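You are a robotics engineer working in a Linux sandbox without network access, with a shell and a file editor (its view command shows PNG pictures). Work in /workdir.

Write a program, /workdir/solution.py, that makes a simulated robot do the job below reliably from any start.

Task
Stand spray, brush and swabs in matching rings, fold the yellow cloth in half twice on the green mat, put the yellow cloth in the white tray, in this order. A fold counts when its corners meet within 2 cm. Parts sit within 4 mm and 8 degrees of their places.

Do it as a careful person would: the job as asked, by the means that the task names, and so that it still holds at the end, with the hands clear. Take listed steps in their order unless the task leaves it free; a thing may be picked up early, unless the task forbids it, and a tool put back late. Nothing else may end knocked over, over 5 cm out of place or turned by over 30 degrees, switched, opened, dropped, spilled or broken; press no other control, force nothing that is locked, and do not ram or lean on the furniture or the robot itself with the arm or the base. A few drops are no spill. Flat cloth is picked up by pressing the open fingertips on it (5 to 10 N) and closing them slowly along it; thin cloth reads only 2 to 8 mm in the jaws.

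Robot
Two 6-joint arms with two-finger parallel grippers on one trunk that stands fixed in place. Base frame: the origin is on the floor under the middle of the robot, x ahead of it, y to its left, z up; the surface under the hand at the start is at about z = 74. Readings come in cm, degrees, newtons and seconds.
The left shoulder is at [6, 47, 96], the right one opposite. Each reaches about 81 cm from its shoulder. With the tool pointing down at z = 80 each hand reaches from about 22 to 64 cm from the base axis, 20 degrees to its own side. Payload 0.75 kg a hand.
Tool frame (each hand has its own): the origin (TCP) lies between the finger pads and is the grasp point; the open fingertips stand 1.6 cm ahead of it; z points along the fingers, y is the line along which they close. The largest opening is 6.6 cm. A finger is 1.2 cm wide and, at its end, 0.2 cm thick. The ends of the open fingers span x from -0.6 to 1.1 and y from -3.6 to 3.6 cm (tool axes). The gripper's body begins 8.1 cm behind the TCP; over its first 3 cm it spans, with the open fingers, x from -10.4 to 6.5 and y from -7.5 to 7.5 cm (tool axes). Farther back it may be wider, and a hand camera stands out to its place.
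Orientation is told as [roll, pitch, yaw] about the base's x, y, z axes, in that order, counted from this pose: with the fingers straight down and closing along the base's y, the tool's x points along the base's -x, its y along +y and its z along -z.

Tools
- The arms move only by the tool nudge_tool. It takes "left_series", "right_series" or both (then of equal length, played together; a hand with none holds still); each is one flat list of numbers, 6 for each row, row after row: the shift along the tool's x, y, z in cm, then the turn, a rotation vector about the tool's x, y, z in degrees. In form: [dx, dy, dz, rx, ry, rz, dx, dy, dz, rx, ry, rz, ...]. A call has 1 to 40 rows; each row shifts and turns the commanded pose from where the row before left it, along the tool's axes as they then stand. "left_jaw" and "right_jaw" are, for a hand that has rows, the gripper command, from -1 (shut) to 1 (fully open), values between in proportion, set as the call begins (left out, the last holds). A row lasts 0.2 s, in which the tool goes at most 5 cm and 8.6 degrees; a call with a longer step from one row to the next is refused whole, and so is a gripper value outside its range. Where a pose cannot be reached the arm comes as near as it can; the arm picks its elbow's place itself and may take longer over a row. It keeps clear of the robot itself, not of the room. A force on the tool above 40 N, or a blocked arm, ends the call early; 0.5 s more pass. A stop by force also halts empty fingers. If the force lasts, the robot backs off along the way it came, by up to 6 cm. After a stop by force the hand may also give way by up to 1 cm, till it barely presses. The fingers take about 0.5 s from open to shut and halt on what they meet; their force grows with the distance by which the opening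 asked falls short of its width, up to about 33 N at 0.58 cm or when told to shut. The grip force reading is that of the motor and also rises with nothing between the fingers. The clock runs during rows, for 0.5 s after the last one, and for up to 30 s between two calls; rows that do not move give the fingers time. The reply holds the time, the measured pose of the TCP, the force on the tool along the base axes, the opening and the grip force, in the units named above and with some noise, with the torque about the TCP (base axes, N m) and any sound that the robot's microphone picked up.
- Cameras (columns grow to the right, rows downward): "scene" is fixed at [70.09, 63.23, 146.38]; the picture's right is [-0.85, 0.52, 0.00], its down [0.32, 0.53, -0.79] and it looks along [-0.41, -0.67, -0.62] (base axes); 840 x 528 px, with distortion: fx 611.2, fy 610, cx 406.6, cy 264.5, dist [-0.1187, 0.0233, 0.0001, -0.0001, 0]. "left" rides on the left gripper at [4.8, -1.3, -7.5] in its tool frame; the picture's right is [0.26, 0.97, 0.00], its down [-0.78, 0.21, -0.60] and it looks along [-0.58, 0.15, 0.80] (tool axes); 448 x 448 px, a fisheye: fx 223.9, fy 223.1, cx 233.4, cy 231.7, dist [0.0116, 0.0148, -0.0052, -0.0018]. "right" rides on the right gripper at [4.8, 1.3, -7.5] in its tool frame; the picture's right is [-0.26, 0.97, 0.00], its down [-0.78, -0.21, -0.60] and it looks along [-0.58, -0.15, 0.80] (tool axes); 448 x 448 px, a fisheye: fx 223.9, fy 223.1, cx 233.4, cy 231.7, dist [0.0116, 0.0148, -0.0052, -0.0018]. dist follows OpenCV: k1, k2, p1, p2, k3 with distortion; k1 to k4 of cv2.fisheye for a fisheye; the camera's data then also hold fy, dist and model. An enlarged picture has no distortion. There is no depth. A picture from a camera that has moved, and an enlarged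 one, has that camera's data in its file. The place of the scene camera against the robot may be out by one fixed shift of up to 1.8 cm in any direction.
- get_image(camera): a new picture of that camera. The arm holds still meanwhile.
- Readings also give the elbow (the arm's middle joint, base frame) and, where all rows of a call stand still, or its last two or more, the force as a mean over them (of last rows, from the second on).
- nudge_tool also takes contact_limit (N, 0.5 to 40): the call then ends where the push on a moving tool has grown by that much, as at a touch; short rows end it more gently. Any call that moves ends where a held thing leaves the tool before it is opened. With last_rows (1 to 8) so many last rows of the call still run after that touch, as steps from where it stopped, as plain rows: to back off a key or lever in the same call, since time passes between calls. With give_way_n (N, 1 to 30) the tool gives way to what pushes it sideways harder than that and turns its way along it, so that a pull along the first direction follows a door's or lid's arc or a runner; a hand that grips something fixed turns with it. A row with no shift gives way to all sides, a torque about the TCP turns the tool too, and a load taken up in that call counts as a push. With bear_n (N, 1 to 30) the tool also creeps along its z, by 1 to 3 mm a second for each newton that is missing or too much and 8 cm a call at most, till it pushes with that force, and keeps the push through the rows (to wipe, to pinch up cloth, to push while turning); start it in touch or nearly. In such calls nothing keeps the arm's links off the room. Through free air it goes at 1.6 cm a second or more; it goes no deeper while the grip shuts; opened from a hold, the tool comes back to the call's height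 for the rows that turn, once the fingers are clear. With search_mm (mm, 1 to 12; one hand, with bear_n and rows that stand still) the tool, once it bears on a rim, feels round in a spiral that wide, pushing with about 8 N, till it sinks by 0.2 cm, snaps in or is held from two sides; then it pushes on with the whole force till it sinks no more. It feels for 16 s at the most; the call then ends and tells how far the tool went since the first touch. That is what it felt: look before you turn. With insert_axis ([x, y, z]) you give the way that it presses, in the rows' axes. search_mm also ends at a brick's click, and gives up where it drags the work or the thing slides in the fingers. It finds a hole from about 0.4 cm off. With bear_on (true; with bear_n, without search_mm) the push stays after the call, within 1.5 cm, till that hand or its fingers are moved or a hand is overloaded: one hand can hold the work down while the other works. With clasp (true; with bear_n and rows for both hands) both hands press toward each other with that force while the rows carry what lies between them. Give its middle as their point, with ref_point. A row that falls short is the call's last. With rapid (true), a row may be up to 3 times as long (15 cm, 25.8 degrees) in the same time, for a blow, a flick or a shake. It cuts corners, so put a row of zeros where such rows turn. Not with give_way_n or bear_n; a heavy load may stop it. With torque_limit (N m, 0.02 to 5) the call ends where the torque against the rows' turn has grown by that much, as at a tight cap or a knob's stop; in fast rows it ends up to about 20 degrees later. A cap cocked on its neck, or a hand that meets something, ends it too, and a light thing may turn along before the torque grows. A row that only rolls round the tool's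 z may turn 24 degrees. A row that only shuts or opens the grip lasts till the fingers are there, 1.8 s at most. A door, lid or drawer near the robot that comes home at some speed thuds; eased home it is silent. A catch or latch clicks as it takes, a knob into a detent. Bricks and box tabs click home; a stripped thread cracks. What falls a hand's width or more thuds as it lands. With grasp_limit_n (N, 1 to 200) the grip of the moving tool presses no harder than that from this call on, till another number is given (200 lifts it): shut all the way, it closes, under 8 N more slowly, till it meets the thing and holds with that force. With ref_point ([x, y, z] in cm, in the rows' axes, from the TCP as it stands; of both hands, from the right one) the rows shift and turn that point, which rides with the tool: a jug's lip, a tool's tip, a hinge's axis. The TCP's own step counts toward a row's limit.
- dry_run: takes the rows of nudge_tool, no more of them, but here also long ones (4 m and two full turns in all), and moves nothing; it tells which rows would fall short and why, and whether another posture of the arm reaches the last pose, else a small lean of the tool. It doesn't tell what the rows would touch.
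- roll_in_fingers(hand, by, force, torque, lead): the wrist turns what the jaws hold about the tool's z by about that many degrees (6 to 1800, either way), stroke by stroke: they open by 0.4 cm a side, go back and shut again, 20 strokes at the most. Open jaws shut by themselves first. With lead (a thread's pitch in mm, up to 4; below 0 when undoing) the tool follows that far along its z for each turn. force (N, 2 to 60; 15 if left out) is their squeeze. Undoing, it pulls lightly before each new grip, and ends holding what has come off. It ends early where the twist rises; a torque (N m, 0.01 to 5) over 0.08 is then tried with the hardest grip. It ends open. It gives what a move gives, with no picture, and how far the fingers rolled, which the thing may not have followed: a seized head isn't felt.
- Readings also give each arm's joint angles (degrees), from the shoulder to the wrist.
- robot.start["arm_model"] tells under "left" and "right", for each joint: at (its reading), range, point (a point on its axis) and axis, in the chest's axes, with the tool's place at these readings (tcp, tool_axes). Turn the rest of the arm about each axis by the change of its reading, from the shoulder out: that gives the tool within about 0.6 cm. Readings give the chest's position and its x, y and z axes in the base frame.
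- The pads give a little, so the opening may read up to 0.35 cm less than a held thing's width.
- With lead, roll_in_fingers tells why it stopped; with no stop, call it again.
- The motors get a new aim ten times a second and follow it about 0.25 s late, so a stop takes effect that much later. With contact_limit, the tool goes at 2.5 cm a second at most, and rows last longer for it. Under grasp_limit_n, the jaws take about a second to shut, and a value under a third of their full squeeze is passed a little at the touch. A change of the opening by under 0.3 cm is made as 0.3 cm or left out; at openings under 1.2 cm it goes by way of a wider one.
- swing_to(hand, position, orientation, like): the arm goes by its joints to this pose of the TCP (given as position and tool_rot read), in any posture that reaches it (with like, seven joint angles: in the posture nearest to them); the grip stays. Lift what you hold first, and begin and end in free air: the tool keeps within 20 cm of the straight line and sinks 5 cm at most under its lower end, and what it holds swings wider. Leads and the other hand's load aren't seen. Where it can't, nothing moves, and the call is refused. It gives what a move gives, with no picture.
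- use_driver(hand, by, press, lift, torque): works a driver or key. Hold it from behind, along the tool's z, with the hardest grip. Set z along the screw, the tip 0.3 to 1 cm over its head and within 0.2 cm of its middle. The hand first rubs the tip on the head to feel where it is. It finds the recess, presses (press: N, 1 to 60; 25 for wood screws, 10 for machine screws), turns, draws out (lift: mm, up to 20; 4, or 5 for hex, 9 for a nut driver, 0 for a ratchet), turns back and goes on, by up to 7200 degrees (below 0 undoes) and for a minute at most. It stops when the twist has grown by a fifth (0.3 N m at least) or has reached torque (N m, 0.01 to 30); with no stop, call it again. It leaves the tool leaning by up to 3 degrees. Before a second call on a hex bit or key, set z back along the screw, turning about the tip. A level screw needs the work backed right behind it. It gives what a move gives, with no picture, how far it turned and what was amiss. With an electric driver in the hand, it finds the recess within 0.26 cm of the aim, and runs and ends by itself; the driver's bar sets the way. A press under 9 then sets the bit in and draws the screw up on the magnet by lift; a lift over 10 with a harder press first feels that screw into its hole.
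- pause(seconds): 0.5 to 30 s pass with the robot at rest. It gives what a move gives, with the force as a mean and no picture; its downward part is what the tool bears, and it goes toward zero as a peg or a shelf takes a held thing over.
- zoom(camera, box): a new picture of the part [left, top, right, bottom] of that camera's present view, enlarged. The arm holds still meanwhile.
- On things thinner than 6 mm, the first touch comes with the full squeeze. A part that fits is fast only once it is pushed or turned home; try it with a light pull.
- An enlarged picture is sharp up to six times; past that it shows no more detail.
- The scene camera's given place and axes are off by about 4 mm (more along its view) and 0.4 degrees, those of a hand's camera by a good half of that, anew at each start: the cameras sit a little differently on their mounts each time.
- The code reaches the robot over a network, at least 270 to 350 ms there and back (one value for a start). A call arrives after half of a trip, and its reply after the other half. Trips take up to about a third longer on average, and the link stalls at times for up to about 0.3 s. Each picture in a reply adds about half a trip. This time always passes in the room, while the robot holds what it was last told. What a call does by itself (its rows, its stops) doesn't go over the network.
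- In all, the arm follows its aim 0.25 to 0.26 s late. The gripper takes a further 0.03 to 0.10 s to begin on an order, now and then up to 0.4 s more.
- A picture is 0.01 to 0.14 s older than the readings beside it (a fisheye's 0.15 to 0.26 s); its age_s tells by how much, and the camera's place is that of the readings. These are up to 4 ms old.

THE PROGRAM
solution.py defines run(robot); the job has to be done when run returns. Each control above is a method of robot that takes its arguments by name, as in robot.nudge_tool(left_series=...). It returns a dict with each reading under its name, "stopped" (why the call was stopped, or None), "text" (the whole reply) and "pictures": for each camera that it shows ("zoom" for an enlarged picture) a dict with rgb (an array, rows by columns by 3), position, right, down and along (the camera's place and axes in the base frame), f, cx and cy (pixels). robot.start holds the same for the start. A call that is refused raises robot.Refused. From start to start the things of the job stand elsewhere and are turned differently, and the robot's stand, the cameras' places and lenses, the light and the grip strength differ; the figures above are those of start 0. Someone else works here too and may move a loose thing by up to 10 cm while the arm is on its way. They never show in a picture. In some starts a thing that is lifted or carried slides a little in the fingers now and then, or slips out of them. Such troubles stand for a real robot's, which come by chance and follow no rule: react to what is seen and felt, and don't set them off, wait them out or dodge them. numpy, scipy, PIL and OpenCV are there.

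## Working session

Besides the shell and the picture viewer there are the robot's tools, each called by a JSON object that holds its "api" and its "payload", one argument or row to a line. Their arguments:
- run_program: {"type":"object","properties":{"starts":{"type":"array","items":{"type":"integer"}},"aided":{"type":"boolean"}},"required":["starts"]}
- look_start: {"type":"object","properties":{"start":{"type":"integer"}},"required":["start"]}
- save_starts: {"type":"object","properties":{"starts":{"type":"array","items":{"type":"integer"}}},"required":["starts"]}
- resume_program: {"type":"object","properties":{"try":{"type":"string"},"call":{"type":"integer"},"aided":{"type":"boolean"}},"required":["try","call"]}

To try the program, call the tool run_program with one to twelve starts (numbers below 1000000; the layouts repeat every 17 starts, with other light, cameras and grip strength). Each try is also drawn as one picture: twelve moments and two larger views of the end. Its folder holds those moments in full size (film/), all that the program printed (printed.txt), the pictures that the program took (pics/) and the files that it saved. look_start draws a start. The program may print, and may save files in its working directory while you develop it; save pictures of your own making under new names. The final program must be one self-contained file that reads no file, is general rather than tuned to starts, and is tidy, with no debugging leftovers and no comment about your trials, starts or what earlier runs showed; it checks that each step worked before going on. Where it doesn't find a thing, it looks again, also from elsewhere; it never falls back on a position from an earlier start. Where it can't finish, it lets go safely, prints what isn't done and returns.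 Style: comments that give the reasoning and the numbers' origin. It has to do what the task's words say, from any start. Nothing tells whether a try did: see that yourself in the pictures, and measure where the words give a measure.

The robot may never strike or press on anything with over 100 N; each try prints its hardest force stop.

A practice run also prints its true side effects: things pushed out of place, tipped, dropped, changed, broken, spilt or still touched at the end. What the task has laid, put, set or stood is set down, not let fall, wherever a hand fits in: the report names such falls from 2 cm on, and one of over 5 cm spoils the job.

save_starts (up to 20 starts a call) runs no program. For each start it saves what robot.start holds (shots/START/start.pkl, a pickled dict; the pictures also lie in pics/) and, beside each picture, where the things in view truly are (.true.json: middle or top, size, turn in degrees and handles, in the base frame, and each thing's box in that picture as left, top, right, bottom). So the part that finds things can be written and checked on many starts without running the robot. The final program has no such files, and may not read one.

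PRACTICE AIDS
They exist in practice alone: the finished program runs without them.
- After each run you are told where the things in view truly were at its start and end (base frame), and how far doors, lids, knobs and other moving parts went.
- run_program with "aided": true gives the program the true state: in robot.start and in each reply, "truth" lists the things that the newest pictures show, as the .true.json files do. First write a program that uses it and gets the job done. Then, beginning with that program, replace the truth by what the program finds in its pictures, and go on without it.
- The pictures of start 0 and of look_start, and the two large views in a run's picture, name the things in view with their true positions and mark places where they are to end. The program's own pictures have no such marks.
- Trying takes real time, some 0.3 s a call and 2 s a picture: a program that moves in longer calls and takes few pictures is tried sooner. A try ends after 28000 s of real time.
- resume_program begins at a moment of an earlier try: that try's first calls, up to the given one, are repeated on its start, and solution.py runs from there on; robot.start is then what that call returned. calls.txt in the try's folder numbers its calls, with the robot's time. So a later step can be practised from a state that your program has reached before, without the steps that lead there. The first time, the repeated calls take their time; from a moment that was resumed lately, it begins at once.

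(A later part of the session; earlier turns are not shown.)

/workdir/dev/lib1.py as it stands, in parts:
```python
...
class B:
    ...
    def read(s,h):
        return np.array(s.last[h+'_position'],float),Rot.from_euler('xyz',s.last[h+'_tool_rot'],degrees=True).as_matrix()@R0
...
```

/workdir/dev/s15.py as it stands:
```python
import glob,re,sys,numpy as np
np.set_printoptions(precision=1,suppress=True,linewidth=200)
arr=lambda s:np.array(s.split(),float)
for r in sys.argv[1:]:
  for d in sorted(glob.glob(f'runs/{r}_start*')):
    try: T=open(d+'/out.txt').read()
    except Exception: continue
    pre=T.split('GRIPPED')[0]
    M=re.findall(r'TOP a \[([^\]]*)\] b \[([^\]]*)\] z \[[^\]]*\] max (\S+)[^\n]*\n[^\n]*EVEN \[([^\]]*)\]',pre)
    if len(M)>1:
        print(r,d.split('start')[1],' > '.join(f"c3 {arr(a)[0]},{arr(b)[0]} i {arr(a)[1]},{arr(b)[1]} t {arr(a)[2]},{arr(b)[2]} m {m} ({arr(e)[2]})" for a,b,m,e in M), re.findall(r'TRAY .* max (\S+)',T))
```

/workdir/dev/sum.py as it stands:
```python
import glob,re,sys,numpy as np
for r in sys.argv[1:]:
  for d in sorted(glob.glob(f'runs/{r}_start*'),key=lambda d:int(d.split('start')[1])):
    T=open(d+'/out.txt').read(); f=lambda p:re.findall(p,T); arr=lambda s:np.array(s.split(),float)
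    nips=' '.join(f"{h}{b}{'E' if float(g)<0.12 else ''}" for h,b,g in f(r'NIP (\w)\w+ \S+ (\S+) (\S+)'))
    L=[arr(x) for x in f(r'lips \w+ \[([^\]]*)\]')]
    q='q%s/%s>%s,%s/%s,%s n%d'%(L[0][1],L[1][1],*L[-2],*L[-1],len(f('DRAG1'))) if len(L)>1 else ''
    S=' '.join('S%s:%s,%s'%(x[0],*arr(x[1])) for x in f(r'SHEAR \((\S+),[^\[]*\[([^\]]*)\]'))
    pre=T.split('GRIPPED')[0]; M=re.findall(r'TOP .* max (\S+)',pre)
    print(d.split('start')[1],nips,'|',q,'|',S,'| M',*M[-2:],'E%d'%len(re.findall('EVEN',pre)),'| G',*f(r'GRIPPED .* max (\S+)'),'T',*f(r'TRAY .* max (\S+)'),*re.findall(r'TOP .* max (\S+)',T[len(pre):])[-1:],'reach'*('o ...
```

{"api": "run_program", "payload": {
  "starts": [100137,100138,100139,100140,100141,100142,100143,100144,100145,100146,100147,100148],
  "aided": true
}}

```text
start 100137: the program ran to its end; ended at 426 s after 231 calls; force stops 0; side effects: none; picture: runs/086_start100137/film.png
truly, at the start (base frame, cm): screen spray middle [67.1, -28.9, 79.6], turned -89.0 degrees; dust brush middle [61.1, -39.8, 78.2], turned 88.0 degrees; swab tube middle [60.5, -25.8, 78.0], turned -92.0 degrees; yellow cloth middle [49.2, 7.8, 74.3], its own corners [[32.6, 24.6, 74.3], [32.7, -7.7, 74.3], [65.0, -8.3, 74.3], [64.9, 24.0, 74.3]], 100% lying open; green mat top [47.3, 8.0, 74.2], turned 90.0 degrees; white tray top [39.1, -25.0, 74.4], turned 90.0 degrees; minus contact middle [35.6, -83.1, 75.5], turned -90.0 degrees; bridge contact middle [42.2, -83.1, 75.5], turned -90.0 degrees; contact rest middle [44.8, -85.5, 74.5], turned -90.0 degrees; lower battery shell middle [44.8, -64.0, 74.6], turned -90.0 degrees; white tray middle [41.8, -25.0, 75.7], turned -90.0 degrees; upper battery shell middle [56.3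, -64.0, 74.7], turned -90.0 degrees; battery cell middle [34.8, -43.0, 75.5], turned -90.0 degrees
truly, at the end (base frame, cm): screen spray middle [52.0, -18.5, 80.0], turned -60.0 degrees; dust brush middle [51.9, -25.2, 78.6], turned 126.0 degrees; swab tube middle [52.0, -31.3, 78.4], turned -124.0 degrees; yellow cloth middle [38.3, -24.8, 74.9], its own corners [[46.3, -17.2, 74.5], [46.1, -17.2, 74.8], [45.3, -15.7, 74.9], [45.3, -17.5, 74.7]], 27% lying open; green mat top [47.3, 8.0, 74.2], turned 90.0 degrees; white tray top [39.1, -25.0, 74.4], turned 90.0 degrees; white tray middle [41.8, -25.0, 75.7], turned -90.0 degrees; battery cell middle [34.8, -43.0, 75.5], turned -90.0 degrees; battery cell middle [38.8, -43.0, 75.5], turned 90.0 degrees; battery cell middle [42.8, -43.0, 75.5], turned 90.0 degrees; cell rest middle [44.8, -43.0, 74.5], turned -90.0 degrees; battery cell middle [46.8, -43.0, 75.5], turned -90.0 degrees; port board middle [48.8, 58.8, 75.6], turned -90.0 degrees; battery cell middle [50.8, -43.0, 75.5], turned -90.0 degrees; loudspeaker middle [54.7, 58.8, 75.7], turned -90.0 degrees; battery cell middle [54.8, -43.0, 75.5], turned 90.0 degrees
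The job is done.

start 100138: the program ran to its end; ended at 524 s after 308 calls; force stops 0; side effects: none; picture: runs/086_start100138/film.png
truly, at the start (base frame, cm): screen spray middle [59.1, -27.2, 79.6], turned 175.0 degrees; dust brush middle [71.4, -20.6, 78.2], turned 16.0 degrees; swab tube middle [63.8, -17.4, 78.0], turned 33.0 degrees; yellow cloth middle [46.0, 5.9, 74.3], its own corners [[28.0, 21.4, 74.3], [30.7, -10.8, 74.3], [62.9, -8.9, 74.3], [60.3, 23.3, 74.3]], 100% lying open; green mat top [47.3, 8.0, 74.2], turned 90.0 degrees; white tray top [39.1, -25.0, 74.4], turned 90.0 degrees; battery cell middle [42.8, -43.0, 75.5], turned 90.0 degrees; white tray middle [41.8, -25.0, 75.7], turned -90.0 degrees; battery cell middle [46.8, -43.0, 75.5], turned -90.0 degrees; battery cell middle [38.8, -43.0, 75.5], turned 90.0 degrees; battery cell middle [50.8, -43.0, 75.5], turned -90.0 degrees; cell rest middle [44.8, -43.0, 74.5], turned -90.0 degrees; battery cell middle [34.8, -43.0, 75.5], turned -90.0 degrees; battery cell middle [54.8, -43.0, 75.5], turned 90.0 degrees; lower battery shell middle [44.8, -64.0, 74.6], turned -90.0 degrees; upper battery shell middle [56.3, -64.0, 74.7], turned -90.0 degrees
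truly, at the end (base frame, cm): screen spray middle [52.0, -18.6, 80.0], turned -174.0 degrees; dust brush middle [52.0, -25.3, 78.6], turned 27.0 degrees; swab tube middle [51.9, -31.4, 78.4], turned 37.0 degrees; yellow cloth middle [38.2, -24.8, 74.8], its own corners [[45.9, -16.5, 74.5], [45.7, -16.9, 75.0], [45.4, -16.7, 74.9], [45.1, -16.4, 74.6]], 27% lying open; green mat top [47.3, 8.0, 74.2], turned 90.0 degrees; white tray top [39.1, -25.0, 74.4], turned 90.0 degrees; white tray middle [41.8, -25.0, 75.7], turned -90.0 degrees; battery cell middle [34.8, -43.0, 75.5], turned -90.0 degrees; battery cell middle [38.8, -43.0, 75.5], turned 90.0 degrees; battery cell middle [42.8, -43.0, 75.5], turned 90.0 degrees; cell rest middle [44.8, -43.0, 74.5], turned -90.0 degrees; battery cell middle [46.8, -43.0, 75.5], turned -90.0 degrees; port board middle [48.8, 58.8, 75.6], turned -90.0 degrees; battery cell middle [50.8, -43.0, 75.5], turned -90.0 degrees; loudspeaker middle [54.7, 58.8, 75.7], turned -90.0 degrees; battery cell middle [54.8, -43.0, 75.5], turned 90.0 degrees
The job is done.

start 100139: the program ran to its end; ended at 434 s after 237 calls; force stops 0; side effects: none; picture: runs/086_start100139/film.png
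truly, at the start (base frame, cm): screen spray middle [60.0, -22.8, 79.6], turned 149.0 degrees; dust brush middle [60.8, -35.2, 78.2], turned -93.0 degrees; swab tube middle [68.4, -33.7, 78.0], turned -13.0 degrees; yellow cloth middle [45.0, 10.9, 74.3], its own corners [[26.7, 25.9, 74.3], [30.1, -6.2, 74.3], [62.2, -3.5, 74.3], [58.8, 28.6, 74.3]], 100% lying open; green mat top [47.3, 8.0, 74.2], turned 90.0 degrees; white tray top [39.1, -25.0, 74.4], turned 90.0 degrees; white tray middle [41.8, -25.0, 75.7], turned -90.0 degrees; battery cell middle [34.8, -43.0, 75.5], turned -90.0 degrees; battery cell middle [38.8, -43.0, 75.5], turned 90.0 degrees; battery cell middle [42.8, -43.0, 75.5], turned 90.0 degrees; battery cell middle [46.8, -43.0, 75.5], turned -90.0 degrees; cell rest middle [44.8, -43.0, 74.5], turned -90.0 degrees; battery cell middle [50.8, -43.0, 75.5], turned -90.0 degrees; battery cell middle [54.8, -43.0, 75.5], turned 90.0 degrees
truly, at the end (base frame, cm): screen spray middle [51.9, -18.6, 80.0], turned 157.0 degrees; dust brush middle [52.0, -25.3, 78.6], turned -59.0 degrees; swab tube middle [51.8, -31.4, 78.4], turned 13.0 degrees; yellow cloth middle [38.4, -24.8, 74.9], its own corners [[46.5, -17.5, 74.5], [46.6, -17.6, 74.8], [45.7, -16.0, 74.7], [45.8, -17.6, 74.7]], 27% lying open; green mat top [47.3, 8.0, 74.2], turned 90.0 degrees; white tray top [39.1, -25.0, 74.4], turned 90.0 degrees; white tray middle [41.8, -25.0, 75.7], turned -90.0 degrees; battery cell middle [34.8, -43.0, 75.5], turned -90.0 degrees; battery cell middle [38.8, -43.0, 75.5], turned 90.0 degrees; battery cell middle [42.8, -43.0, 75.5], turned 90.0 degrees; cell rest middle [44.8, -43.0, 74.5], turned -90.0 degrees; battery cell middle [46.8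, -43.0, 75.5], turned -90.0 degrees; port board middle [48.8, 58.8, 75.6], turned -90.0 degrees; battery cell middle [50.8, -43.0, 75.5], turned -90.0 degrees; loudspeaker middle [54.7, 58.8, 75.7], turned -90.0 degrees; battery cell middle [54.8, -43.0, 75.5], turned 90.0 degrees
The job is done.

start 100140: the program ran to its end; ended at 441 s after 237 calls; force stops 0; side effects: none; picture: runs/086_start100140/film.png
truly, at the start (base frame, cm): screen spray middle [68.1, -14.7, 79.6], turned 152.0 degrees; dust brush middle [72.3, -28.3, 78.2], turned -13.0 degrees; swab tube middle [62.2, -30.9, 78.0], turned -96.0 degrees; yellow cloth middle [45.4, 7.4, 74.3], its own corners [[27.6, 23.0, 74.3], [29.9, -9.2, 74.3], [62.2, -7.6, 74.3], [59.8, 24.7, 74.3]], 100% lying open; green mat top [47.3, 8.0, 74.2], turned 90.0 degrees; white tray top [39.1, -25.0, 74.4], turned 90.0 degrees; white tray middle [41.8, -25.0, 75.7], turned -90.0 degrees; battery cell middle [34.8, -43.0, 75.5], turned -90.0 degrees; battery cell middle [38.8, -43.0, 75.5], turned 90.0 degrees; battery cell middle [42.8, -43.0, 75.5], turned 90.0 degrees; battery cell middle [46.8, -43.0, 75.5], turned -90.0 degrees; cell rest middle [44.8, -43.0, 74.5], turned -90.0 degrees; battery cell middle [50.8, -43.0, 75.5], turned -90.0 degrees; battery cell middle [54.8, -43.0, 75.5], turned 90.0 degrees
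truly, at the end (base frame, cm): screen spray middle [51.9, -18.3, 80.0], turned 137.0 degrees; dust brush middle [52.1, -24.8, 78.6], turned 63.0 degrees; swab tube middle [52.0, -31.0, 78.4], turned -67.0 degrees; yellow cloth middle [38.5, -25.0, 74.9], its own corners [[45.6, -16.9, 74.5], [45.7, -16.8, 75.0], [45.5, -16.3, 74.9], [45.0, -16.6, 74.6]], 27% lying open; green mat top [47.3, 8.0, 74.2], turned 90.0 degrees; white tray top [39.2, -24.8, 74.4], turned 91.0 degrees; white tray middle [41.9, -24.8, 75.7], turned -89.0 degrees; battery cell middle [34.8, -43.0, 75.5], turned -90.0 degrees; battery cell middle [38.8, -43.0, 75.5], turned 90.0 degrees; battery cell middle [42.8, -43.0, 75.5], turned 90.0 degrees; cell rest middle [44.8, -43.0, 74.5], turned -90.0 degrees; battery cell middle [46.8, -43.0, 75.5], turned -90.0 degrees; port board middle [48.8, 58.8, 75.6], turned -90.0 degrees; battery cell middle [50.8, -43.0, 75.5], turned -90.0 degrees; loudspeaker middle [54.7, 58.8, 75.7], turned -90.0 degrees; battery cell middle [54.8, -43.0, 75.5], turned 90.0 degrees
The job is done.

start 100141: the program ran to its end; ended at 442 s after 258 calls; force stops 0; side effects: none; picture: runs/086_start100141/film.png
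truly, at the start (base frame, cm): screen spray middle [59.4, -21.9, 79.6], turned -11.0 degrees; dust brush middle [61.1, -36.8, 78.2], turned 155.0 degrees; swab tube middle [58.9, -27.8, 78.0], turned -26.0 degrees; yellow cloth middle [45.3, 7.2, 74.3], its own corners [[26.5, 21.6, 74.3], [31.0, -10.4, 74.3], [63.0, -6.6, 74.3], [58.5, 25.4, 74.3]], 100% lying open; green mat top [47.3, 8.0, 74.2], turned 90.0 degrees; white tray top [39.1, -25.0, 74.4], turned 90.0 degrees; battery cell middle [42.8, -43.0, 75.5], turned 90.0 degrees; battery cell middle [46.8, -43.0, 75.5], turned -90.0 degrees; battery cell middle [38.8, -43.0, 75.5], turned 90.0 degrees; white tray middle [41.8, -25.0, 75.7], turned -90.0 degrees; battery cell middle [50.8, -43.0, 75.5], turned -90.0 degrees; cell rest middle [44.8, -43.0, 74.5], turned -90.0 degrees; battery cell middle [34.8, -43.0, 75.5], turned -90.0 degrees; battery cell middle [54.8, -43.0, 75.5], turned 90.0 degrees; lower battery shell middle [44.8, -64.0, 74.6], turned -90.0 degrees; upper battery shell middle [56.3, -64.0, 74.7], turned -90.0 degrees
truly, at the end (base frame, cm): screen spray middle [51.9, -18.5, 80.0], turned 52.0 degrees; dust brush middle [51.9, -25.3, 78.6], turned -170.0 degrees; swab tube middle [51.8, -31.4, 78.4], turned -46.0 degrees; yellow cloth middle [38.5, -24.2, 74.9], its own corners [[46.5, -17.1, 74.5], [47.0, -17.2, 75.1], [46.6, -16.5, 74.8], [45.9, -16.9, 74.6]], 27% lying open; green mat top [47.3, 8.0, 74.2], turned 90.0 degrees; white tray top [39.1, -25.0, 74.4], turned 90.0 degrees; white tray middle [41.8, -25.0, 75.7], turned -90.0 degrees; battery cell middle [34.8, -43.0, 75.5], turned -90.0 degrees; battery cell middle [38.8, -43.0, 75.5], turned 90.0 degrees; battery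 cell middle [42.8, -43.0, 75.5], turned 90.0 degrees; cell rest middle [44.8, -43.0, 74.5], turned -90.0 degrees; battery cell middle [46.8, -43.0, 75.5], turned -90.0 degrees; port board middle [48.8, 58.8, 75.6], turned -90.0 degrees; battery cell middle [50.8, -43.0, 75.5], turned -90.0 degrees; battery cell middle [54.8, -43.0, 75.5], turned 90.0 degrees; loudspeaker middle [54.7, 58.8, 75.7], turned -90.0 degrees
The job is done.

start 100142: the program ran to its end; ended at 440 s after 237 calls; force stops 0; side effects: none; picture: runs/086_start100142/film.png
truly, at the start (base frame, cm): screen spray middle [67.5, -30.7, 79.6], turned 66.0 degrees; dust brush middle [62.3, -31.6, 78.2], turned 88.0 degrees; swab tube middle [62.9, -17.7, 78.0], turned 175.0 degrees; yellow cloth middle [49.0, 7.6, 74.3], its own corners [[30.0, 21.7, 74.3], [34.9, -10.2, 74.3], [66.9, -5.9, 74.3], [62.0, 26.0, 74.3]], 100% lying open; green mat top [47.3, 8.0, 74.2], turned 90.0 degrees; white tray top [39.1, -25.0, 74.4], turned 90.0 degrees; minus contact middle [35.6, -83.1, 75.5], turned -90.0 degrees; bridge contact middle [42.2, -83.1, 75.5], turned -90.0 degrees; contact rest middle [44.8, -85.5, 74.5], turned -90.0 degrees; lower battery shell middle [44.8, -64.0, 74.6], turned -90.0 degrees; white tray middle [41.8, -25.0, 75.7], turned -90.0 degrees
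truly, at the end (base frame, cm): screen spray middle [52.1, -18.5, 80.0], turned 97.0 degrees; dust brush middle [52.1, -25.2, 78.6], turned 118.0 degrees; swab tube middle [52.0, -31.4, 78.4], turned 179.0 degrees; yellow cloth middle [39.7, -23.5, 75.0], its own corners [[48.7, -17.6, 74.5], [48.6, -18.1, 74.9], [48.3, -16.5, 74.9], [48.2, -16.3, 74.6]], 26% lying open; green mat top [47.3, 8.0, 74.2], turned 90.0 degrees; white tray top [39.1, -25.0, 74.4], turned 90.0 degrees; white tray middle [41.8, -25.0, 75.7], turned -90.0 degrees; battery cell middle [34.8, -43.0, 75.5], turned -90.0 degrees; battery cell middle [38.8, -43.0, 75.5], turned 90.0 degrees; battery cell middle [42.8, -43.0, 75.5], turned 90.0 degrees; cell rest middle [44.8, -43.0, 74.5], turned -90.0 degrees; battery cell middle [46.8, -43.0, 75.5], turned -90.0 degrees; port board middle [48.8, 58.8, 75.6], turned -90.0 degrees; battery cell middle [50.8, -43.0, 75.5], turned -90.0 degrees; loudspeaker middle [54.7, 58.8, 75.7], turned -90.0 degrees; battery cell middle [54.8, -43.0, 75.5], turned 90.0 degrees
The job is done.

start 100143: the program ran to its end; ended at 513 s after 288 calls; force stops 0; side effects: none; picture: runs/086_start100143/film.png
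truly, at the start (base frame, cm): screen spray middle [66.5, -18.6, 79.6], turned 165.0 degrees; dust brush middle [65.7, -30.4, 78.2], turned -76.0 degrees; swab tube middle [60.9, -41.2, 78.0], turned 7.0 degrees; yellow cloth middle [45.7, 5.7, 74.3], its own corners [[27.6, 21.0, 74.3], [30.5, -11.2, 74.3], [62.7, -9.0, 74.3], [59.8, 23.2, 74.3]], 100% lying open; green mat top [47.3, 8.0, 74.2], turned 90.0 degrees; white tray top [39.1, -25.0, 74.4], turned 90.0 degrees; minus contact middle [35.6, -83.1, 75.5], turned -90.0 degrees; bridge contact middle [42.2, -83.1, 75.5], turned -90.0 degrees; contact rest middle [44.8, -85.5, 74.5], turned -90.0 degrees; lower battery shell middle [44.8, -64.0, 74.6], turned -90.0 degrees; white tray middle [41.8, -25.0, 75.7], turned -90.0 degrees; upper battery shell middle [56.3, -64.0, 74.7], turned -90.0 degrees
truly, at the end (base frame, cm): screen spray middle [52.0, -18.5, 80.0], turned 171.0 degrees; dust brush middle [52.0, -25.2, 78.6], turned -46.0 degrees; swab tube middle [52.0, -31.5, 78.4], turned 45.0 degrees; yellow cloth middle [39.7, -25.1, 74.9], its own corners [[47.9, -17.8, 74.5], [48.0, -17.7, 74.9], [47.7, -17.6, 74.8], [47.1, -17.6, 74.7]], 26% lying open; green mat top [47.3, 8.0, 74.2], turned 90.0 degrees; white tray top [39.1, -25.0, 74.4], turned 90.0 degrees; white tray middle [41.8, -25.0, 75.7], turned -90.0 degrees; battery cell middle [34.8, -43.0, 75.5], turned -90.0 degrees; battery cell middle [38.8, -43.0, 75.5], turned 90.0 degrees; battery cell middle [42.8, -43.0, 75.5], turned 90.0 degrees; cell rest middle [44.8, -43.0, 74.5], turned -90.0 degrees; battery cell middle [46.8, -43.0, 75.5], turned -90.0 degrees; port board middle [48.8, 58.8, 75.6], turned -90.0 degrees; battery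 cell middle [50.8, -43.0, 75.5], turned -90.0 degrees; battery cell middle [54.8, -43.0, 75.5], turned 90.0 degrees; loudspeaker middle [54.7, 58.8, 75.7], turned -90.0 degrees
The job is done.

start 100144: the program ran to its end; ended at 465 s after 270 calls; force stops 0; side effects: none; picture: runs/086_start100144/film.png
truly, at the start (base frame, cm): screen spray middle [63.2, -22.2, 79.6], turned 116.0 degrees; dust brush middle [67.5, -30.3, 78.2], turned -115.0 degrees; swab tube middle [58.8, -28.6, 78.0], turned 77.0 degrees; yellow cloth middle [46.5, 6.3, 74.3], its own corners [[28.2, 21.4, 74.3], [31.5, -10.8, 74.3], [63.7, -8.2, 74.3], [60.4, 24.0, 74.3]], 100% lying open; green mat top [47.3, 8.0, 74.2], turned 90.0 degrees; white tray top [39.1, -25.0, 74.4], turned 90.0 degrees; white tray middle [41.8, -25.0, 75.7], turned -90.0 degrees; battery cell middle [46.8, -43.0, 75.5], turned -90.0 degrees; battery cell middle [42.8, -43.0, 75.5], turned 90.0 degrees; battery cell middle [50.8, -43.0, 75.5], turned -90.0 degrees; battery cell middle [38.8, -43.0, 75.5], turned 90.0 degrees; cell rest middle [44.8, -43.0, 74.5], turned -90.0 degrees; battery cell middle [54.8, -43.0, 75.5], turned 90.0 degrees; battery cell middle [34.8, -43.0, 75.5], turned -90.0 degrees; lower battery shell middle [44.8, -64.0, 74.6], turned -90.0 degrees; upper battery shell middle [56.3, -64.0, 74.7], turned -90.0 degrees
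truly, at the end (base frame, cm): screen spray middle [51.9, -18.4, 80.0], turned 130.0 degrees; dust brush middle [52.0, -25.1, 78.6], turned -92.0 degrees; swab tube middle [51.9, -31.3, 78.4], turned 71.0 degrees; yellow cloth middle [37.7, -24.2, 75.0], its own corners [[43.9, -15.8, 74.5], [44.1, -16.0, 75.0], [44.3, -15.7, 74.8], [44.6, -15.7, 74.6]], 26% lying open; green mat top [47.3, 8.0, 74.2], turned 90.0 degrees; white tray top [39.1, -25.0, 74.4], turned 90.0 degrees; white tray middle [41.8, -25.0, 75.7], turned -90.0 degrees; battery cell middle [34.8, -43.0, 75.5], turned -90.0 degrees; battery cell middle [38.8, -43.0, 75.5], turned 90.0 degrees; battery cell middle [42.8, -43.0, 75.5], turned 90.0 degrees; cell rest middle [44.8, -43.0, 74.5], turned -90.0 degrees; battery cell middle [46.8, -43.0, 75.5], turned -90.0 degrees; port board middle [48.8, 58.8, 75.6], turned -90.0 degrees; battery cell middle [50.8, -43.0, 75.5], turned -90.0 degrees; loudspeaker middle [54.7, 58.8, 75.7], turned -90.0 degrees; battery cell middle [54.8, -43.0, 75.5], turned 90.0 degrees
The job is done.

start 100145: the program ran to its end; ended at 484 s after 280 calls; force stops 0; side effects: none; picture: runs/086_start100145/film.png
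truly, at the start (base frame, cm): screen spray middle [65.6, -42.1, 79.6], turned 99.0 degrees; dust brush middle [62.4, -29.7, 78.2], turned -149.0 degrees; swab tube middle [59.4, -42.3, 78.0], turned 51.0 degrees; yellow cloth middle [46.4, 0.3, 74.3], its own corners [[29.2, 16.6, 74.3], [30.3, -15.7, 74.3], [62.6, -15.3, 74.3], [61.5, 17.0, 74.3]], 100% lying open; green mat top [47.3, -2.0, 74.2], turned 90.0 degrees; white tray top [39.1, -35.0, 74.4], turned 90.0 degrees; white tray middle [41.8, -35.0, 75.7], turned -90.0 degrees; battery cell middle [34.8, -53.0, 75.5], turned -90.0 degrees; battery cell middle [38.8, -53.0, 75.5], turned 90.0 degrees; battery cell middle [42.8, -53.0, 75.5], turned 90.0 degrees; battery cell middle [46.8, -53.0, 75.5], turned -90.0 degrees; cell rest middle [44.8, -53.0, 74.5], turned -90.0 degrees; battery cell middle [50.8, -53.0, 75.5], turned -90.0 degrees; battery cell middle [54.8, -53.0, 75.5], turned 90.0 degrees
truly, at the end (base frame, cm): screen spray middle [52.0, -28.5, 80.0], turned 129.0 degrees; dust brush middle [52.1, -35.2, 78.6], turned -171.0 degrees; swab tube middle [52.1, -41.3, 78.4], turned 88.0 degrees; yellow cloth middle [38.4, -35.0, 74.9], its own corners [[46.3, -27.6, 74.5], [46.3, -27.8, 75.0], [46.4, -27.5, 74.8], [46.4, -27.5, 74.7]], 25% lying open; green mat top [47.3, -2.0, 74.2], turned 90.0 degrees; white tray top [39.2, -35.0, 74.4], turned 90.0 degrees; white tray middle [41.9, -35.0, 75.7], turned -90.0 degrees; battery cell middle [34.8, -53.0, 75.5], turned -90.0 degrees; battery cell middle [38.8, -53.0, 75.5], turned 90.0 degrees; battery cell middle [42.8, -53.0, 75.5], turned 90.0 degrees; cell rest middle [44.8, -53.0, 74.5], turned -90.0 degrees; battery cell middle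 [46.8, -53.0, 75.5], turned -90.0 degrees; port board middle [48.8, 48.8, 75.6], turned -90.0 degrees; battery cell middle [50.8, -53.0, 75.5], turned -90.0 degrees; loudspeaker middle [54.7, 48.8, 75.7], turned -90.0 degrees; battery cell middle [54.8, -53.0, 75.5], turned 90.0 degrees
The job is done.

start 100146: the program ran to its end; ended at 426 s after 240 calls; force stops 0; side effects: none; picture: runs/086_start100146/film.png
truly, at the start (base frame, cm): screen spray middle [60.2, -24.7, 79.6], turned 162.0 degrees; dust brush middle [66.1, -20.2, 78.2], turned 82.0 degrees; swab tube middle [71.7, -24.4, 78.0], turned -24.0 degrees; yellow cloth middle [45.5, 6.0, 74.3], its own corners [[27.3, 21.2, 74.3], [30.4, -11.0, 74.3], [62.6, -8.6, 74.3], [59.5, 23.6, 74.3]], 100% lying open; green mat top [47.3, 8.0, 74.2], turned 90.0 degrees; white tray top [39.1, -25.0, 74.4], turned 90.0 degrees; white tray middle [41.8, -25.0, 75.7], turned -90.0 degrees; battery cell middle [42.8, -43.0, 75.5], turned 90.0 degrees; battery cell middle [38.8, -43.0, 75.5], turned 90.0 degrees; battery cell middle [46.8, -43.0, 75.5], turned -90.0 degrees; battery cell middle [34.8, -43.0, 75.5], turned -90.0 degrees; cell rest middle [44.8, -43.0, 74.5], turned -90.0 degrees; battery cell middle [50.8, -43.0, 75.5], turned -90.0 degrees; battery cell middle [54.8, -43.0, 75.5], turned 90.0 degrees
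truly, at the end (base frame, cm): screen spray middle [51.9, -18.6, 80.0], turned 171.0 degrees; dust brush middle [52.0, -25.3, 78.6], turned 103.0 degrees; swab tube middle [51.9, -31.3, 78.4], turned 1.0 degrees; yellow cloth middle [38.8, -25.0, 74.9], its own corners [[46.5, -17.1, 74.5], [46.6, -17.2, 74.9], [46.1, -17.1, 74.8], [46.0, -17.2, 74.7]], 26% lying open; green mat top [47.3, 8.0, 74.2], turned 90.0 degrees; white tray top [39.1, -25.0, 74.4], turned 90.0 degrees; white tray middle [41.8, -25.0, 75.7], turned -90.0 degrees; battery cell middle [34.8, -43.0, 75.5], turned -90.0 degrees; battery cell middle [38.8, -43.0, 75.5], turned 90.0 degrees; battery cell middle [42.8, -43.0, 75.5], turned 90.0 degrees; cell rest middle [44.8, -43.0, 74.5], turned -90.0 degrees; battery cell middle [46.8, -43.0, 75.5], turned -90.0 degrees; port board middle [48.8, 58.8, 75.6], turned -90.0 degrees; battery cell middle [50.8, -43.0, 75.5], turned -90.0 degrees; loudspeaker middle [54.7, 58.8, 75.7], turned -90.0 degrees; battery cell middle [54.8, -43.0, 75.5], turned 90.0 degrees
The job is done.

start 100147: the program ran to its end; ended at 433 s after 240 calls; force stops 0; side effects: none; picture: runs/086_start100147/film.png
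truly, at the start (base frame, cm): screen spray middle [61.4, -45.0, 79.6], turned 40.0 degrees; dust brush middle [69.0, -16.5, 78.2], turned 88.0 degrees; swab tube middle [67.9, -31.0, 78.0], turned -88.0 degrees; yellow cloth middle [46.0, 7.0, 74.3], its own corners [[27.6, 22.0, 74.3], [31.1, -10.2, 74.3], [63.3, -7.4, 74.3], [59.8, 24.8, 74.3]], 100% lying open; green mat top [47.3, 8.0, 74.2], turned 90.0 degrees; white tray top [39.1, -25.0, 74.4], turned 90.0 degrees; minus contact middle [35.6, -83.1, 75.5], turned -90.0 degrees; bridge contact middle [42.2, -83.1, 75.5], turned -90.0 degrees; contact rest middle [44.8, -85.5, 74.5], turned -90.0 degrees; lower battery shell middle [44.8, -64.0, 74.6], turned -90.0 degrees; white tray middle [41.8, -25.0, 75.7], turned -90.0 degrees; upper battery shell middle [56.3, -64.0, 74.7], turned -90.0 degrees
truly, at the end (base frame, cm): screen spray middle [51.9, -18.7, 80.0], turned 70.0 degrees; dust brush middle [51.8, -25.3, 78.6], turned 113.0 degrees; swab tube middle [51.8, -31.5, 78.4], turned -64.0 degrees; yellow cloth middle [38.6, -25.3, 74.9], its own corners [[46.5, -17.8, 74.5], [46.6, -17.6, 74.9], [46.1, -17.0, 74.8], [46.0, -18.0, 74.7]], 27% lying open; green mat top [47.3, 8.0, 74.2], turned 90.0 degrees; white tray top [39.0, -25.0, 74.4], turned 90.0 degrees; white tray middle [41.7, -25.0, 75.7], turned -90.0 degrees; battery cell middle [34.8, -43.0, 75.5], turned -90.0 degrees; battery cell middle [38.8, -43.0, 75.5], turned 90.0 degrees; battery cell middle [42.8, -43.0, 75.5], turned 90.0 degrees; cell rest middle [44.8, -43.0, 74.5], turned -90.0 degrees; battery cell middle [46.8, -43.0, 75.5], turned -90.0 degrees; port board middle [48.8, 58.8, 75.6], turned -90.0 degrees; battery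 cell middle [50.8, -43.0, 75.5], turned -90.0 degrees; battery cell middle [54.8, -43.0, 75.5], turned 90.0 degrees; loudspeaker middle [54.7, 58.8, 75.7], turned -90.0 degrees
The job is done.

start 100148: the program ran to its end; ended at 449 s after 246 calls; force stops 0; side effects: none; picture: runs/086_start100148/film.png
truly, at the start (base frame, cm): screen spray middle [67.2, -24.4, 79.6], turned -13.0 degrees; dust brush middle [61.3, -25.4, 78.2], turned -84.0 degrees; swab tube middle [62.6, -31.8, 78.0], turned 173.0 degrees; yellow cloth middle [46.0, 10.0, 74.3], its own corners [[29.6, 26.9, 74.3], [29.3, -5.4, 74.3], [61.6, -6.2, 74.3], [61.8, 26.1, 74.3]], 100% lying open; green mat top [47.3, 8.0, 74.2], turned 90.0 degrees; white tray top [39.1, -25.0, 74.4], turned 90.0 degrees; battery cell middle [38.8, -43.0, 75.5], turned 90.0 degrees; battery cell middle [34.8, -43.0, 75.5], turned -90.0 degrees; white tray middle [41.8, -25.0, 75.7], turned -90.0 degrees; battery cell middle [42.8, -43.0, 75.5], turned 90.0 degrees; battery cell middle [46.8, -43.0, 75.5], turned -90.0 degrees; cell rest middle [44.8, -43.0, 74.5], turned -90.0 degrees; battery cell middle [50.8, -43.0, 75.5], turned -90.0 degrees; battery cell middle [54.8, -43.0, 75.5], turned 90.0 degrees; lower battery shell middle [44.8, -64.0, 74.6], turned -90.0 degrees
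truly, at the end (base frame, cm): screen spray middle [51.9, -18.6, 80.0], turned 20.0 degrees; dust brush middle [52.0, -25.3, 78.6], turned -39.0 degrees; swab tube middle [51.9, -31.4, 78.4], turned -158.0 degrees; yellow cloth middle [37.7, -24.8, 74.9], its own corners [[45.7, -16.7, 74.5], [45.8, -17.9, 74.9], [45.2, -16.8, 74.9], [44.8, -16.8, 74.7]], 26% lying open; green mat top [47.3, 8.0, 74.2], turned 90.0 degrees; white tray top [39.1, -25.0, 74.4], turned 90.0 degrees; white tray middle [41.8, -25.0, 75.7], turned -90.0 degrees; battery cell middle [34.8, -43.0, 75.5], turned -90.0 degrees; battery cell middle [38.8, -43.0, 75.5], turned 90.0 degrees; battery cell middle [42.8, -43.0, 75.5], turned 90.0 degrees; cell rest middle [44.8, -43.0, 74.5], turned -90.0 degrees; battery cell middle [46.8, -43.0, 75.5], turned -90.0 degrees; port board middle [48.8, 58.8, 75.6], turned -90.0 degrees; battery cell middle [50.8, -43.0, 75.5], turned -90.0 degrees; loudspeaker middle [54.7, 58.8, 75.7], turned -90.0 degrees; battery cell middle [54.8, -43.0, 75.5], turned 90.0 degrees
The job is done.
```

```bash
cd /workdir; python3 dev/sum.py 086; python3 dev/s15.py 086; for s in 100137 100139 100142; do echo $s; grep -E "TOP|EVEN|GRIPPED|TRAY| top |PINCHED|well" runs/086_start$s/out.txt | tail -12| cut -c1-120; done
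```

```text
100137 l0.04 r-0.03 | q-2.6/-2.7>-0.5,-0.3/-0.2,-0.3 n1 | S1.8:-0.0,-0.1 | M 2.8 1.9 E1 | G 1.8 T 1.8 1.8  
100138 l-0.06 r-0.13 | q-2.7/-2.7>0.1,-0.5/0.3,-0.1 n4 | S1.8:-0.0,-0.1 | M 1.2 0.8 E2 | G 1.1 T 0.9 0.9  
100139 l-0.12 r0.08 | q-2.6/-2.3>-0.4,-0.3/-0.1,-0.4 n1 | S1.8:-0.0,-0.3 | M 1.6 1.6 E2 | G 1.7 T 1.8 1.8  
100140 l-0.04 r0.03 | q-2.3/-2.8>-0.3,-0.3/0.0,-0.2 n1 | S1.8:0.0,-0.3 | M 1.1 1.0 E2 | G 0.8 T 0.8 0.8  
100141 l-0.07 r-0.01 | q-2.7/-2.7>-0.3,-0.1/-0.2,-0.4 n1 | S1.8:0.0,-0.3 | M 1.3 1.0 E2 | G 1.2 T 1.2 1.2  
100142 l-0.0 r0.5 | q-2.7/-4.0>-0.2,-0.5/-0.1,-0.3 n1 | S1.8:0.0,-0.2 | M 1.4 1.5 E2 | G 1.5 T 1.9 1.9 reach 
100143 l0.05 r0.28 | q-5.5/-2.3>0.2,-0.8/0.3,-0.0 n3 | S1.8:-0.0,-0.1 | M 1.6 1.0 E2 | G 1.0 T 0.9 0.9  
100144 l0.01 r0.19 | q0.9/-2.5>-0.2,0.8/-0.0,-0.6 n3 | S1.8:-0.1,-0.7 | M 1.0 0.8 E1 | G 0.8 T 0.7 0.7  
100145 l0.3 r0.12 | q-5.4/-5.4>-0.3,-0.0/-0.1,-0.4 n3 | S1.8:0.0,-0.2 | M 1.3 0.7 E2 | G 0.6 T 0.5 0.5  
100146 l0.05 r0.08 | q-2.5/-2.6>-0.3,-0.2/0.1,-0.2 n1 | S1.8:-0.0,-0.1 | M 1.4 0.6 E2 | G 0.6 T 0.6 0.6  
100147 l0.02 r-0.07 | q-2.6/-2.6>-0.5,-0.2/-0.2,-0.3 n1 | S1.8:-0.0,-0.4 | M 0.9 0.8 E2 | G 0.9 T 1.0 1.0  
100148 l-0.01 r0.09 | q-2.8/-2.8>-0.4,-0.2/-0.3,-0.5 n1 | S1.8:-0.0,-0.1 | M 1.7 1.3 E1 | G 1.4 T 1.5 1.5 reach STUCK
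086 100138 c3 -0.0,-0.7 i -0.2,-0.4 t -1.0,-0.2 m 1.2 (1.0) > c3 0.3,-0.7 i 0.1,-0.4 t -0.1,-0.2 m 0.8 (0.1) ['0.9']
086 100139 c3 -0.3,-0.6 i 0.8,-0.9 t -0.6,-0.2 m 1.6 (1.5) > c3 0.1,-0.7 i 1.3,-0.9 t -0.1,-0.2 m 1.6 (1.6) ['1.8']
086 100140 c3 -0.2,-0.5 i 0.0,-0.4 t -0.9,-0.3 m 1.1 (0.9) > c3 0.5,-0.5 i 0.9,-0.4 t 0.3,-0.3 m 1.0 (0.6) ['0.8']
086 100141 c3 -0.2,-0.6 i -0.2,-0.5 t -1.1,-0.2 m 1.3 (1.1) > c3 0.5,-0.6 i 0.8,-0.5 t 0.0,0.0 m 1.0 (1.0) ['1.2']
086 100142 c3 -0.2,-0.8 i -0.2,-0.7 t -1.3,-0.2 m 1.4 (1.3) > c3 1.1,-1.0 i 1.1,-0.9 t 0.1,-0.3 m 1.5 (1.5) ['1.9']
086 100143 c3 0.2,-1.0 i -0.4,-0.6 t -1.2,-0.3 m 1.6 (1.2) > c3 0.4,-0.9 i 0.1,-0.5 t -0.2,-0.1 m 1.0 (0.1) ['0.9']
086 100145 c3 -0.1,-0.5 i -0.2,-0.5 t -0.7,-1.0 m 1.3 (1.1) > c3 0.2,0.0 i 0.1,0.0 t -0.4,-0.0 m 0.7 (0.5) ['0.5']
086 100146 c3 -0.2,-0.5 i -0.3,-0.6 t -1.2,-0.5 m 1.4 (1.3) > c3 -0.1,-0.4 i -0.1,-0.4 t -0.4,0.1 m 0.6 (0.1) ['0.6']
086 100147 c3 -0.2,-0.6 i 0.3,-0.8 t -0.5,-0.6 m 0.9 (0.8) > c3 -0.2,-0.6 i 0.5,-0.6 t 0.1,-0.1 m 0.8 (0.8) ['1.0']
100137
#169 t=303 TOP a [-0.1 -0.  -0.9] b [-1.1 -0.1  0.2] z [3.1 2.1] max 3.1 c0 [44.1 23.3 74.3]
#169 t=303   top [-1.5  0.5 -0.  -0.4]
#172 t=307 TOP a [-0.1  0.7 -0.3] b [-1.1 -1.2 -0.8] z [2.4 1.5] max 2.8 c0 [44.1 23.3 74.3]
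#172 t=307   top [-0.8 -0.7 -0.  -0.4]
#183 t=324 TOP a [-0.1  1.4 -0.1] b [-1.1 -1.2 -0.6] z [0.2 0.4] max 1.9 c0 [44.1 23.3 74.3]
#183 t=324 EVEN [ 1.5 -0.7  1.8]
#202 t=359 PINCHED 0 0.35 d 1.5
#203 t=359 GRIPPED a [-0.2  1.3 -0.2] b [-1.1 -1.2 -0.6] z [0.2 0.4] max 1.8 c0 [44.1 23.3 74.3]
#211 t=381 TRAY a [-0.3  1.5  0. ] b [-1.  -1.  -0.2] z [0.4 0.3] max 1.8 c0 [ 46.3 -17.2  74.5]
#211 t=381 well [-0.19 -0.03] top 77.0 tray moved [ 0.61 -0.24]
#218 t=388 TOP a [-0.3  1.5  0. ] b [-1.  -1.  -0.2] z [0.4 0.3] max 1.8 c0 [ 46.3 -17.2  74.5]
#218 t=388 EVEN [ 1.6 -0.9  1.8]
100139
#167 t=297 TOP a [-0.3  0.7 -0.7] b [-0.6 -0.8 -0.2] z [0.5 0.5] max 1.5 c0 [44.6 22.9 74.3]
#167 t=297   top [-0.9 -0.1  0.5 -0.5]
#178 t=314 TOP a [-0.3  0.8 -0.6] b [-0.6 -0.9 -0.2] z [0.2 0.5] max 1.6 c0 [44.6 22.9 74.3]
#178 t=314 EVEN [ 1.5 -0.8  1.5]
#189 t=332 TOP a [ 0.1  1.3 -0.1] b [-0.7 -0.9 -0.2] z [0.1 0.4] max 1.6 c0 [44.6 22.9 74.3]
#189 t=332 EVEN [ 1.4 -0.9  1.6]
#208 t=366 PINCHED 0 0.3 d 1.5
#209 t=366 GRIPPED a [-0.   1.4 -0.1] b [-0.7 -0.9 -0.1] z [0.1 0.4] max 1.7 c0 [44.6 22.9 74.3]
#217 t=388 TRAY a [-0.1  1.5 -0.1] b [-0.7 -0.8  0.1] z [0.2 0.3] max 1.8 c0 [ 46.5 -17.5  74.5]
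#217 t=388 well [0.03 0.29] top 77.4 tray moved [0.73 0.09]
#224 t=396 TOP a [-0.1  1.5 -0.1] b [-0.7 -0.8  0.1] z [0.2 0.3] max 1.8 c0 [ 46.5 -17.5  74.5]
#224 t=396 EVEN [ 1.7 -1.   1.9]
100142
#167 t=303 TOP a [-0.2 -0.3 -1.3] b [-0.8 -0.8 -0.3] z [0.4 0.5] max 1.4 c0 [44.2 23.4 74.3]
#167 t=303   top [-1.4 -0.2 -0.  -0.3]
#178 t=320 TOP a [-0.2 -0.2 -1.3] b [-0.8 -0.7 -0.2] z [0.4 0.5] max 1.4 c0 [44.2 23.4 74.3]
#178 t=320 EVEN [1.4 0.1 1.3]
#189 t=338 TOP a [1.1 1.1 0.1] b [-1.  -0.9 -0.3] z [0.4 0.4] max 1.5 c0 [44.2 23.4 74.3]
#189 t=338 EVEN [ 1.1 -0.7  1.5]
#208 t=374 PINCHED 0 0.18 d 1.4
#209 t=374 GRIPPED a [ 1.2  1.1 -0.1] b [-0.9 -0.7 -0.3] z [0.4 0.5] max 1.5 c0 [44.2 23.3 74.3]
#217 t=396 TRAY a [ 1.3  1.1 -0.5] b [-0.5 -0.4 -0.1] z [0.4 0.4] max 1.9 c0 [ 48.7 -17.6  74.5]
#217 t=396 well [0.45 1.43] top 77.6 tray moved [-0.15 -0.11]
#224 t=403 TOP a [ 1.3  1.1 -0.5] b [-0.5 -0.4 -0.1] z [0.4 0.4] max 1.9 c0 [ 48.7 -17.6  74.5]
#224 t=403 EVEN [ 2.  -0.5  1.9]
```

```bash
cd /workdir; cat > dev/s17.py <<'E'
import sys,glob,re,numpy as np
def vec(l):
    a,b=[np.array(x.split(),float) for x in re.search(r'a \[([^\]]*)\] b \[([^\]]*)\]',l).groups()]; return a,b,float(re.search(r'max (\S+)',l)[1])
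rows=[]
for r in sys.argv[1:]:
  for d in sorted(glob.glob(f'runs/{r}_*')):
    L=open(d+'/out.txt').read().split('\n')
    g=[i for i,l in enumerate(L) if ' GRIPPED a' in l]; t=[i for i,l in enumerate(L) if ' TRAY a' in l]
    if not g or not t: continue
    top=[l for l in L[:g[0]] if ' TOP a' in l][-1]; p=L[g[0]-1].split()
    a0,b0,m0=vec(top); a1,b1,m1=vec(L[g[0]]); a2,b2,m2=vec(L[t[0]])
    w=re.search(r'well \[([^\]]*)\]',L[t[0]+1])[1]
    rows.append((float(p[4]),p[6],d[5:],(a1-a0).round(1),(a2-a1).round(1),(b2-b0).round(1),m0,m2,w))
for r in sorted(rows,key=lambda r:r[0]): print(*r)
E
python3 dev/s17.py 080 083 084 085 086
```

```text
0.18 1.4 086_start100142 [ 0.1  0.  -0.2] [ 0.1  0.  -0.4] [0.5 0.5 0.2] 1.5 1.9 0.45 1.43
0.2 1.2 085_start100135 [-0.1 -0.1 -0.1] [0.  0.5 0.7] [0.  0.2 0.1] 0.8 1.0 -0.3   0.09
0.22 1.6 080_start100061 [-0.1 -0.2 -0.2] [0.  0.3 0.6] [0.1 0.3 0.4] 0.9 0.7 -0.5   0.56
0.22 1.5 080_start100081 [0.1 0.  0. ] [ 0.1  0.1 -1. ] [0.1 0.1 0.3] 1.1 1.7 0.51 0.88
0.22 1.2 084_start100111 [-0.2 -0.1 -0.3] [0.  0.3 0.5] [0.1 0.2 0.1] 0.8 0.7  0.1  -0.27
0.24 1.3 083_start100101 [0.  0.  0.1] [0.1 0.4 0.4] [0.1 0.1 0.2] 1.3 1.4 -0.81 -0.01
0.24 1.5 084_start100124 [0. 0. 0.] [-0.1  0.2  0.2] [-0.2 -0.1  0.1] 1.8 1.8 -0.41 -0.05
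0.24 1.3 084_start100127 [-0.1 -0.2 -0.1] [0.  0.3 0.4] [0.  0.1 0.2] 1.1 0.9 0.04 0.02
0.24 1.4 086_start100140 [-0.1 -0.3 -0.4] [-0.1  0.   0.2] [-0.1  0.3  0.4] 1.0 0.8 -0.44  0.53
0.25 1.1 080_start100075 [-0.1 -0.1 -0.1] [0.  0.4 0.7] [0.1 0.1 0.4] 1.4 1.4 -0.13  0.16
0.25 1.2 086_start100147 [ 0.   0.  -0.2] [0.  0.3 0.3] [0.1 0.2 0.2] 0.8 1.0 -0.24  0.03
0.26 1.4 084_start100109 [-0.2 -0.2 -0.3] [-0.2  0.1  0. ] [0.  0.2 0.3] 1.2 1.1 -0.72  0.16
0.26 1.4 085_start100128 [ 0.   0.  -0.1] [-0.1  0.4  0.4] [0.  0.1 0.2] 0.8 1.1 -0.23 -0.14
0.26 1.3 086_start100143 [-0.2 -0.2 -0.1] [0.  0.3 0.4] [0.1 0.3 0.2] 1.0 0.9  0.5  -0.03
0.27 1.4 084_start100123 [-0.2 -0.6 -0.8] [0.  0.5 0.6] [0.  0.6 0.4] 1.3 1.1 -0.02  0.46
0.27 1.5 085_start100132 [-0.2 -0.2 -0.2] [-0.2  0.1  0.1] [-0.1  0.1  0.2] 1.1 1.0 -0.37  0.17
0.28 1.6 080_start100063 [-0.1 -0.3 -0.4] [0.  0.1 0.2] [ 0.  -0.2 -0.3] 1.2 1.1 -0.12 -0.18
0.28 1.4 080_start100078 [-0.2 -0.3 -0.5] [0.1 0.3 0.4] [-0.2 -0.6 -0.6] 1.2 1.3 -0.82  0.31
0.28 1.5 084_start100119 [-0.1 -0.1 -0.2] [0.1 0.1 0.4] [-0.1  0.   0.1] 0.7 0.7 -0.34 -0.14
0.28 1.4 086_start100141 [-0.1 -0.3 -0.4] [-0.2  0.1  0.3] [0.  0.6 0.5] 1.0 1.2 -0.27  0.61
0.29 1.4 085_start100129 [ 0.  -0.1 -0.3] [-0.2  0.2  0.3] [0.1 0.2 0.3] 1.3 1.3 -0.14  0.66
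0.29 1.4 085_start100130 [-0.1  0.  -0.1] [-0.2 -0.2  0. ] [0.  0.2 0.3] 0.9 1.1  0.43 -0.08
0.3 1.4 080_start100070 [-0.1 -0.7 -1.2] [ 0.1 -0.2 -0.1] [0.  0.6 0.7] 1.5 1.8  0.15 -0.13
0.3 1.5 086_start100139 [-0.1  0.1  0. ] [-0.1  0.1  0. ] [0.  0.1 0.3] 1.6 1.8 0.03 0.29
0.3 1.4 086_start100145 [-0.1  0.   0. ] [0.  0.  0.2] [0.1 0.1 0. ] 0.7 0.5 -0.61 -0.08
0.3 1.4 086_start100146 [0. 0. 0.] [0.  0.1 0.3] [-0.1  0.   0. ] 0.6 0.6 -0.19  0.22
0.31 1.3 083_start100100 [ 0.  -0.5 -0.6] [-0.3 -0.4  0.1] [-0.1  0.1  0.2] 1.1 1.2 -1.39 -0.31
0.31 1.4 083_start100107 [ 0.  -0.5 -0.5] [-0.1 -0.2  0.1] [0.  0.1 0.2] 1.0 1.3  0.06 -0.69
0.32 1.3 083_start100106 [ 0.  -0.1 -0.1] [-0.1  0.2  0.2] [0.  0.1 0.2] 1.6 1.7 -0.82  0.17
0.32 1.6 084_start100122 [-0.1 -0.4 -0.4] [0.  0.1 0.2] [0.  0.  0.1] 0.9 0.8 -0.35 -0.01
0.32 1.4 085_start100131 [ 0.  -0.2 -0.2] [-0.1 -0.1  0.1] [0.  0.  0.1] 0.7 0.8 0.04 0.08
0.32 1.5 085_start100133 [-0.1 -0.5 -0.8] [-0.1 -0.1  0.1] [0.  0.  0.1] 0.9 1.4 -0.05 -0.52
0.34 1.4 080_start100067 [-0.1  0.   0. ] [0.2 0.4 0.4] [0.  0.  0.2] 1.1 1.4 -0.12  0.32
0.34 1.5 083_start1517 [ 0.  -0.3 -0.4] [ 0.1 -0.4 -0.2] [-0.2 -0.4 -0.2] 0.7 1.1 -0.98 -0.32
0.34 1.5 085_start100112 [ 0.  -0.2 -0.3] [-0.3 -0.4 -0.1] [-0.2 -0.2 -0.2] 0.8 0.9 -0.58 -0.4 
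0.34 1.4 085_start100134 [-0.1  0.  -0.1] [-0.1  0.1  0. ] [0.  0.1 0.3] 1.4 1.5 -0.68  0.27
0.35 1.7 083_start100103 [ 0.  -0.4 -0.4] [-0.  -0.1 -0.2] [0.  0.1 0.1] 1.0 1.0 -0.53 -0.19
0.35 1.8 083_start100104 [ 0.  -0.3 -0.4] [0.  0.  0.2] [-0.1  0.   0. ] 1.3 1.2 -0.5  -0.23
0.35 1.5 086_start100137 [-0.1 -0.1 -0.1] [-0.1  0.2  0.2] [0.1 0.2 0.4] 1.9 1.8 -0.19 -0.03
0.36 1.5 080_start100079 [ 0.1 -0.2 -0.4] [-0.1 -0.1  0.2] [-0.1  0.   0. ] 0.7 0.8 -0.25 -0.49
0.36 1.5 083_start100102 [-0.1 -0.3 -0.3] [0.1 0.2 0.4] [0.1 0.  0.3] 1.3 1.3 -0.56  0.23
0.36 1.5 085_start100105 [-0.1 -0.3 -0.3] [-0.2 -0.1  0.2] [-0.1  0.   0. ] 1.0 0.9 0.03 0.  
0.37 1.5 085_start100124 [-0.1 -0.4 -0.3] [0.  0.  0.1] [0.  0.3 0.2] 0.9 1.0 -0.14  0.2 
0.38 1.6 080_start100073 [-0.1 -0.5 -0.6] [0.1 0.  0.2] [ 0.  -0.2 -0.1] 1.0 1.0 -0.15 -0.45
0.38 1.7 084_start100120 [ 0.  -0.2 -0.4] [ 0.  -0.1  0.1] [0.  0.1 0.3] 1.0 1.4  0.1  -0.26
0.39 1.5 085_start100136 [ 0.  -0.2 -0.6] [0.2 0.4 0.7] [ 0.  -0.1 -0.1] 1.0 1.0 -0.78  0.21
0.4 1.4 084_start100121 [-0.1  0.   0. ] [-0.1  0.   0.2] [0.  0.2 0.1] 0.7 0.5 0.1  0.57
0.4 1.5 086_start100138 [-0.1 -0.2 -0.5] [-0.1 -0.1  0.2] [-0.1 -0.1  0. ] 0.8 0.9 -0.63  0.23
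0.44 1.3 080_start100077 [ 0.  -0.4 -0.4] [0.1 0.4 0.7] [ 0.1 -0.1  0.1] 1.0 0.8 -0.23  0.27
0.45 1.3 086_start100144 [0. 0. 0.] [0.1 0.2 0.3] [-0.1 -0.3 -0.2] 0.8 0.7 -1.25  0.7 
0.46 1.6 083_start100108 [ 0.  -0.4 -0.3] [-0.2 -0.2 -0.1] [-0.2  0.1  0.4] 1.1 1.2  0.05 -0.6 
0.77 1.5 080_start100080 [ 0.  -0.2 -0.2] [-0.1 -0.5 -0.2] [-0.1  0.4  0.5] 1.2 1.4 -0.29 -0.24
0.83 1.7 083_start100110 [-0.1 -0.4 -0.3] [-0.1 -0.4 -0.1] [-0.1  0.   0.2] 1.3 1.1 -0.1  -0.13
0.85 1.6 084_start100126 [ 0.  -0.2 -0.3] [0.1 0.  0. ] [0.  0.1 0.2] 1.1 1.4 -1.03 -0.07
0.86 1.6 086_start100148 [ 0.  -0.4 -0.4] [ 0.  -0.2 -0.1] [0.2 0.3 0.4] 1.3 1.5 -1.1   0.23
0.89 1.5 084_start100112 [ 0.  -0.4 -0.5] [-0.1 -0.1 -0.4] [-0.1 -0.2  0.3] 1.2 2.0 -0.66  0.4 
```

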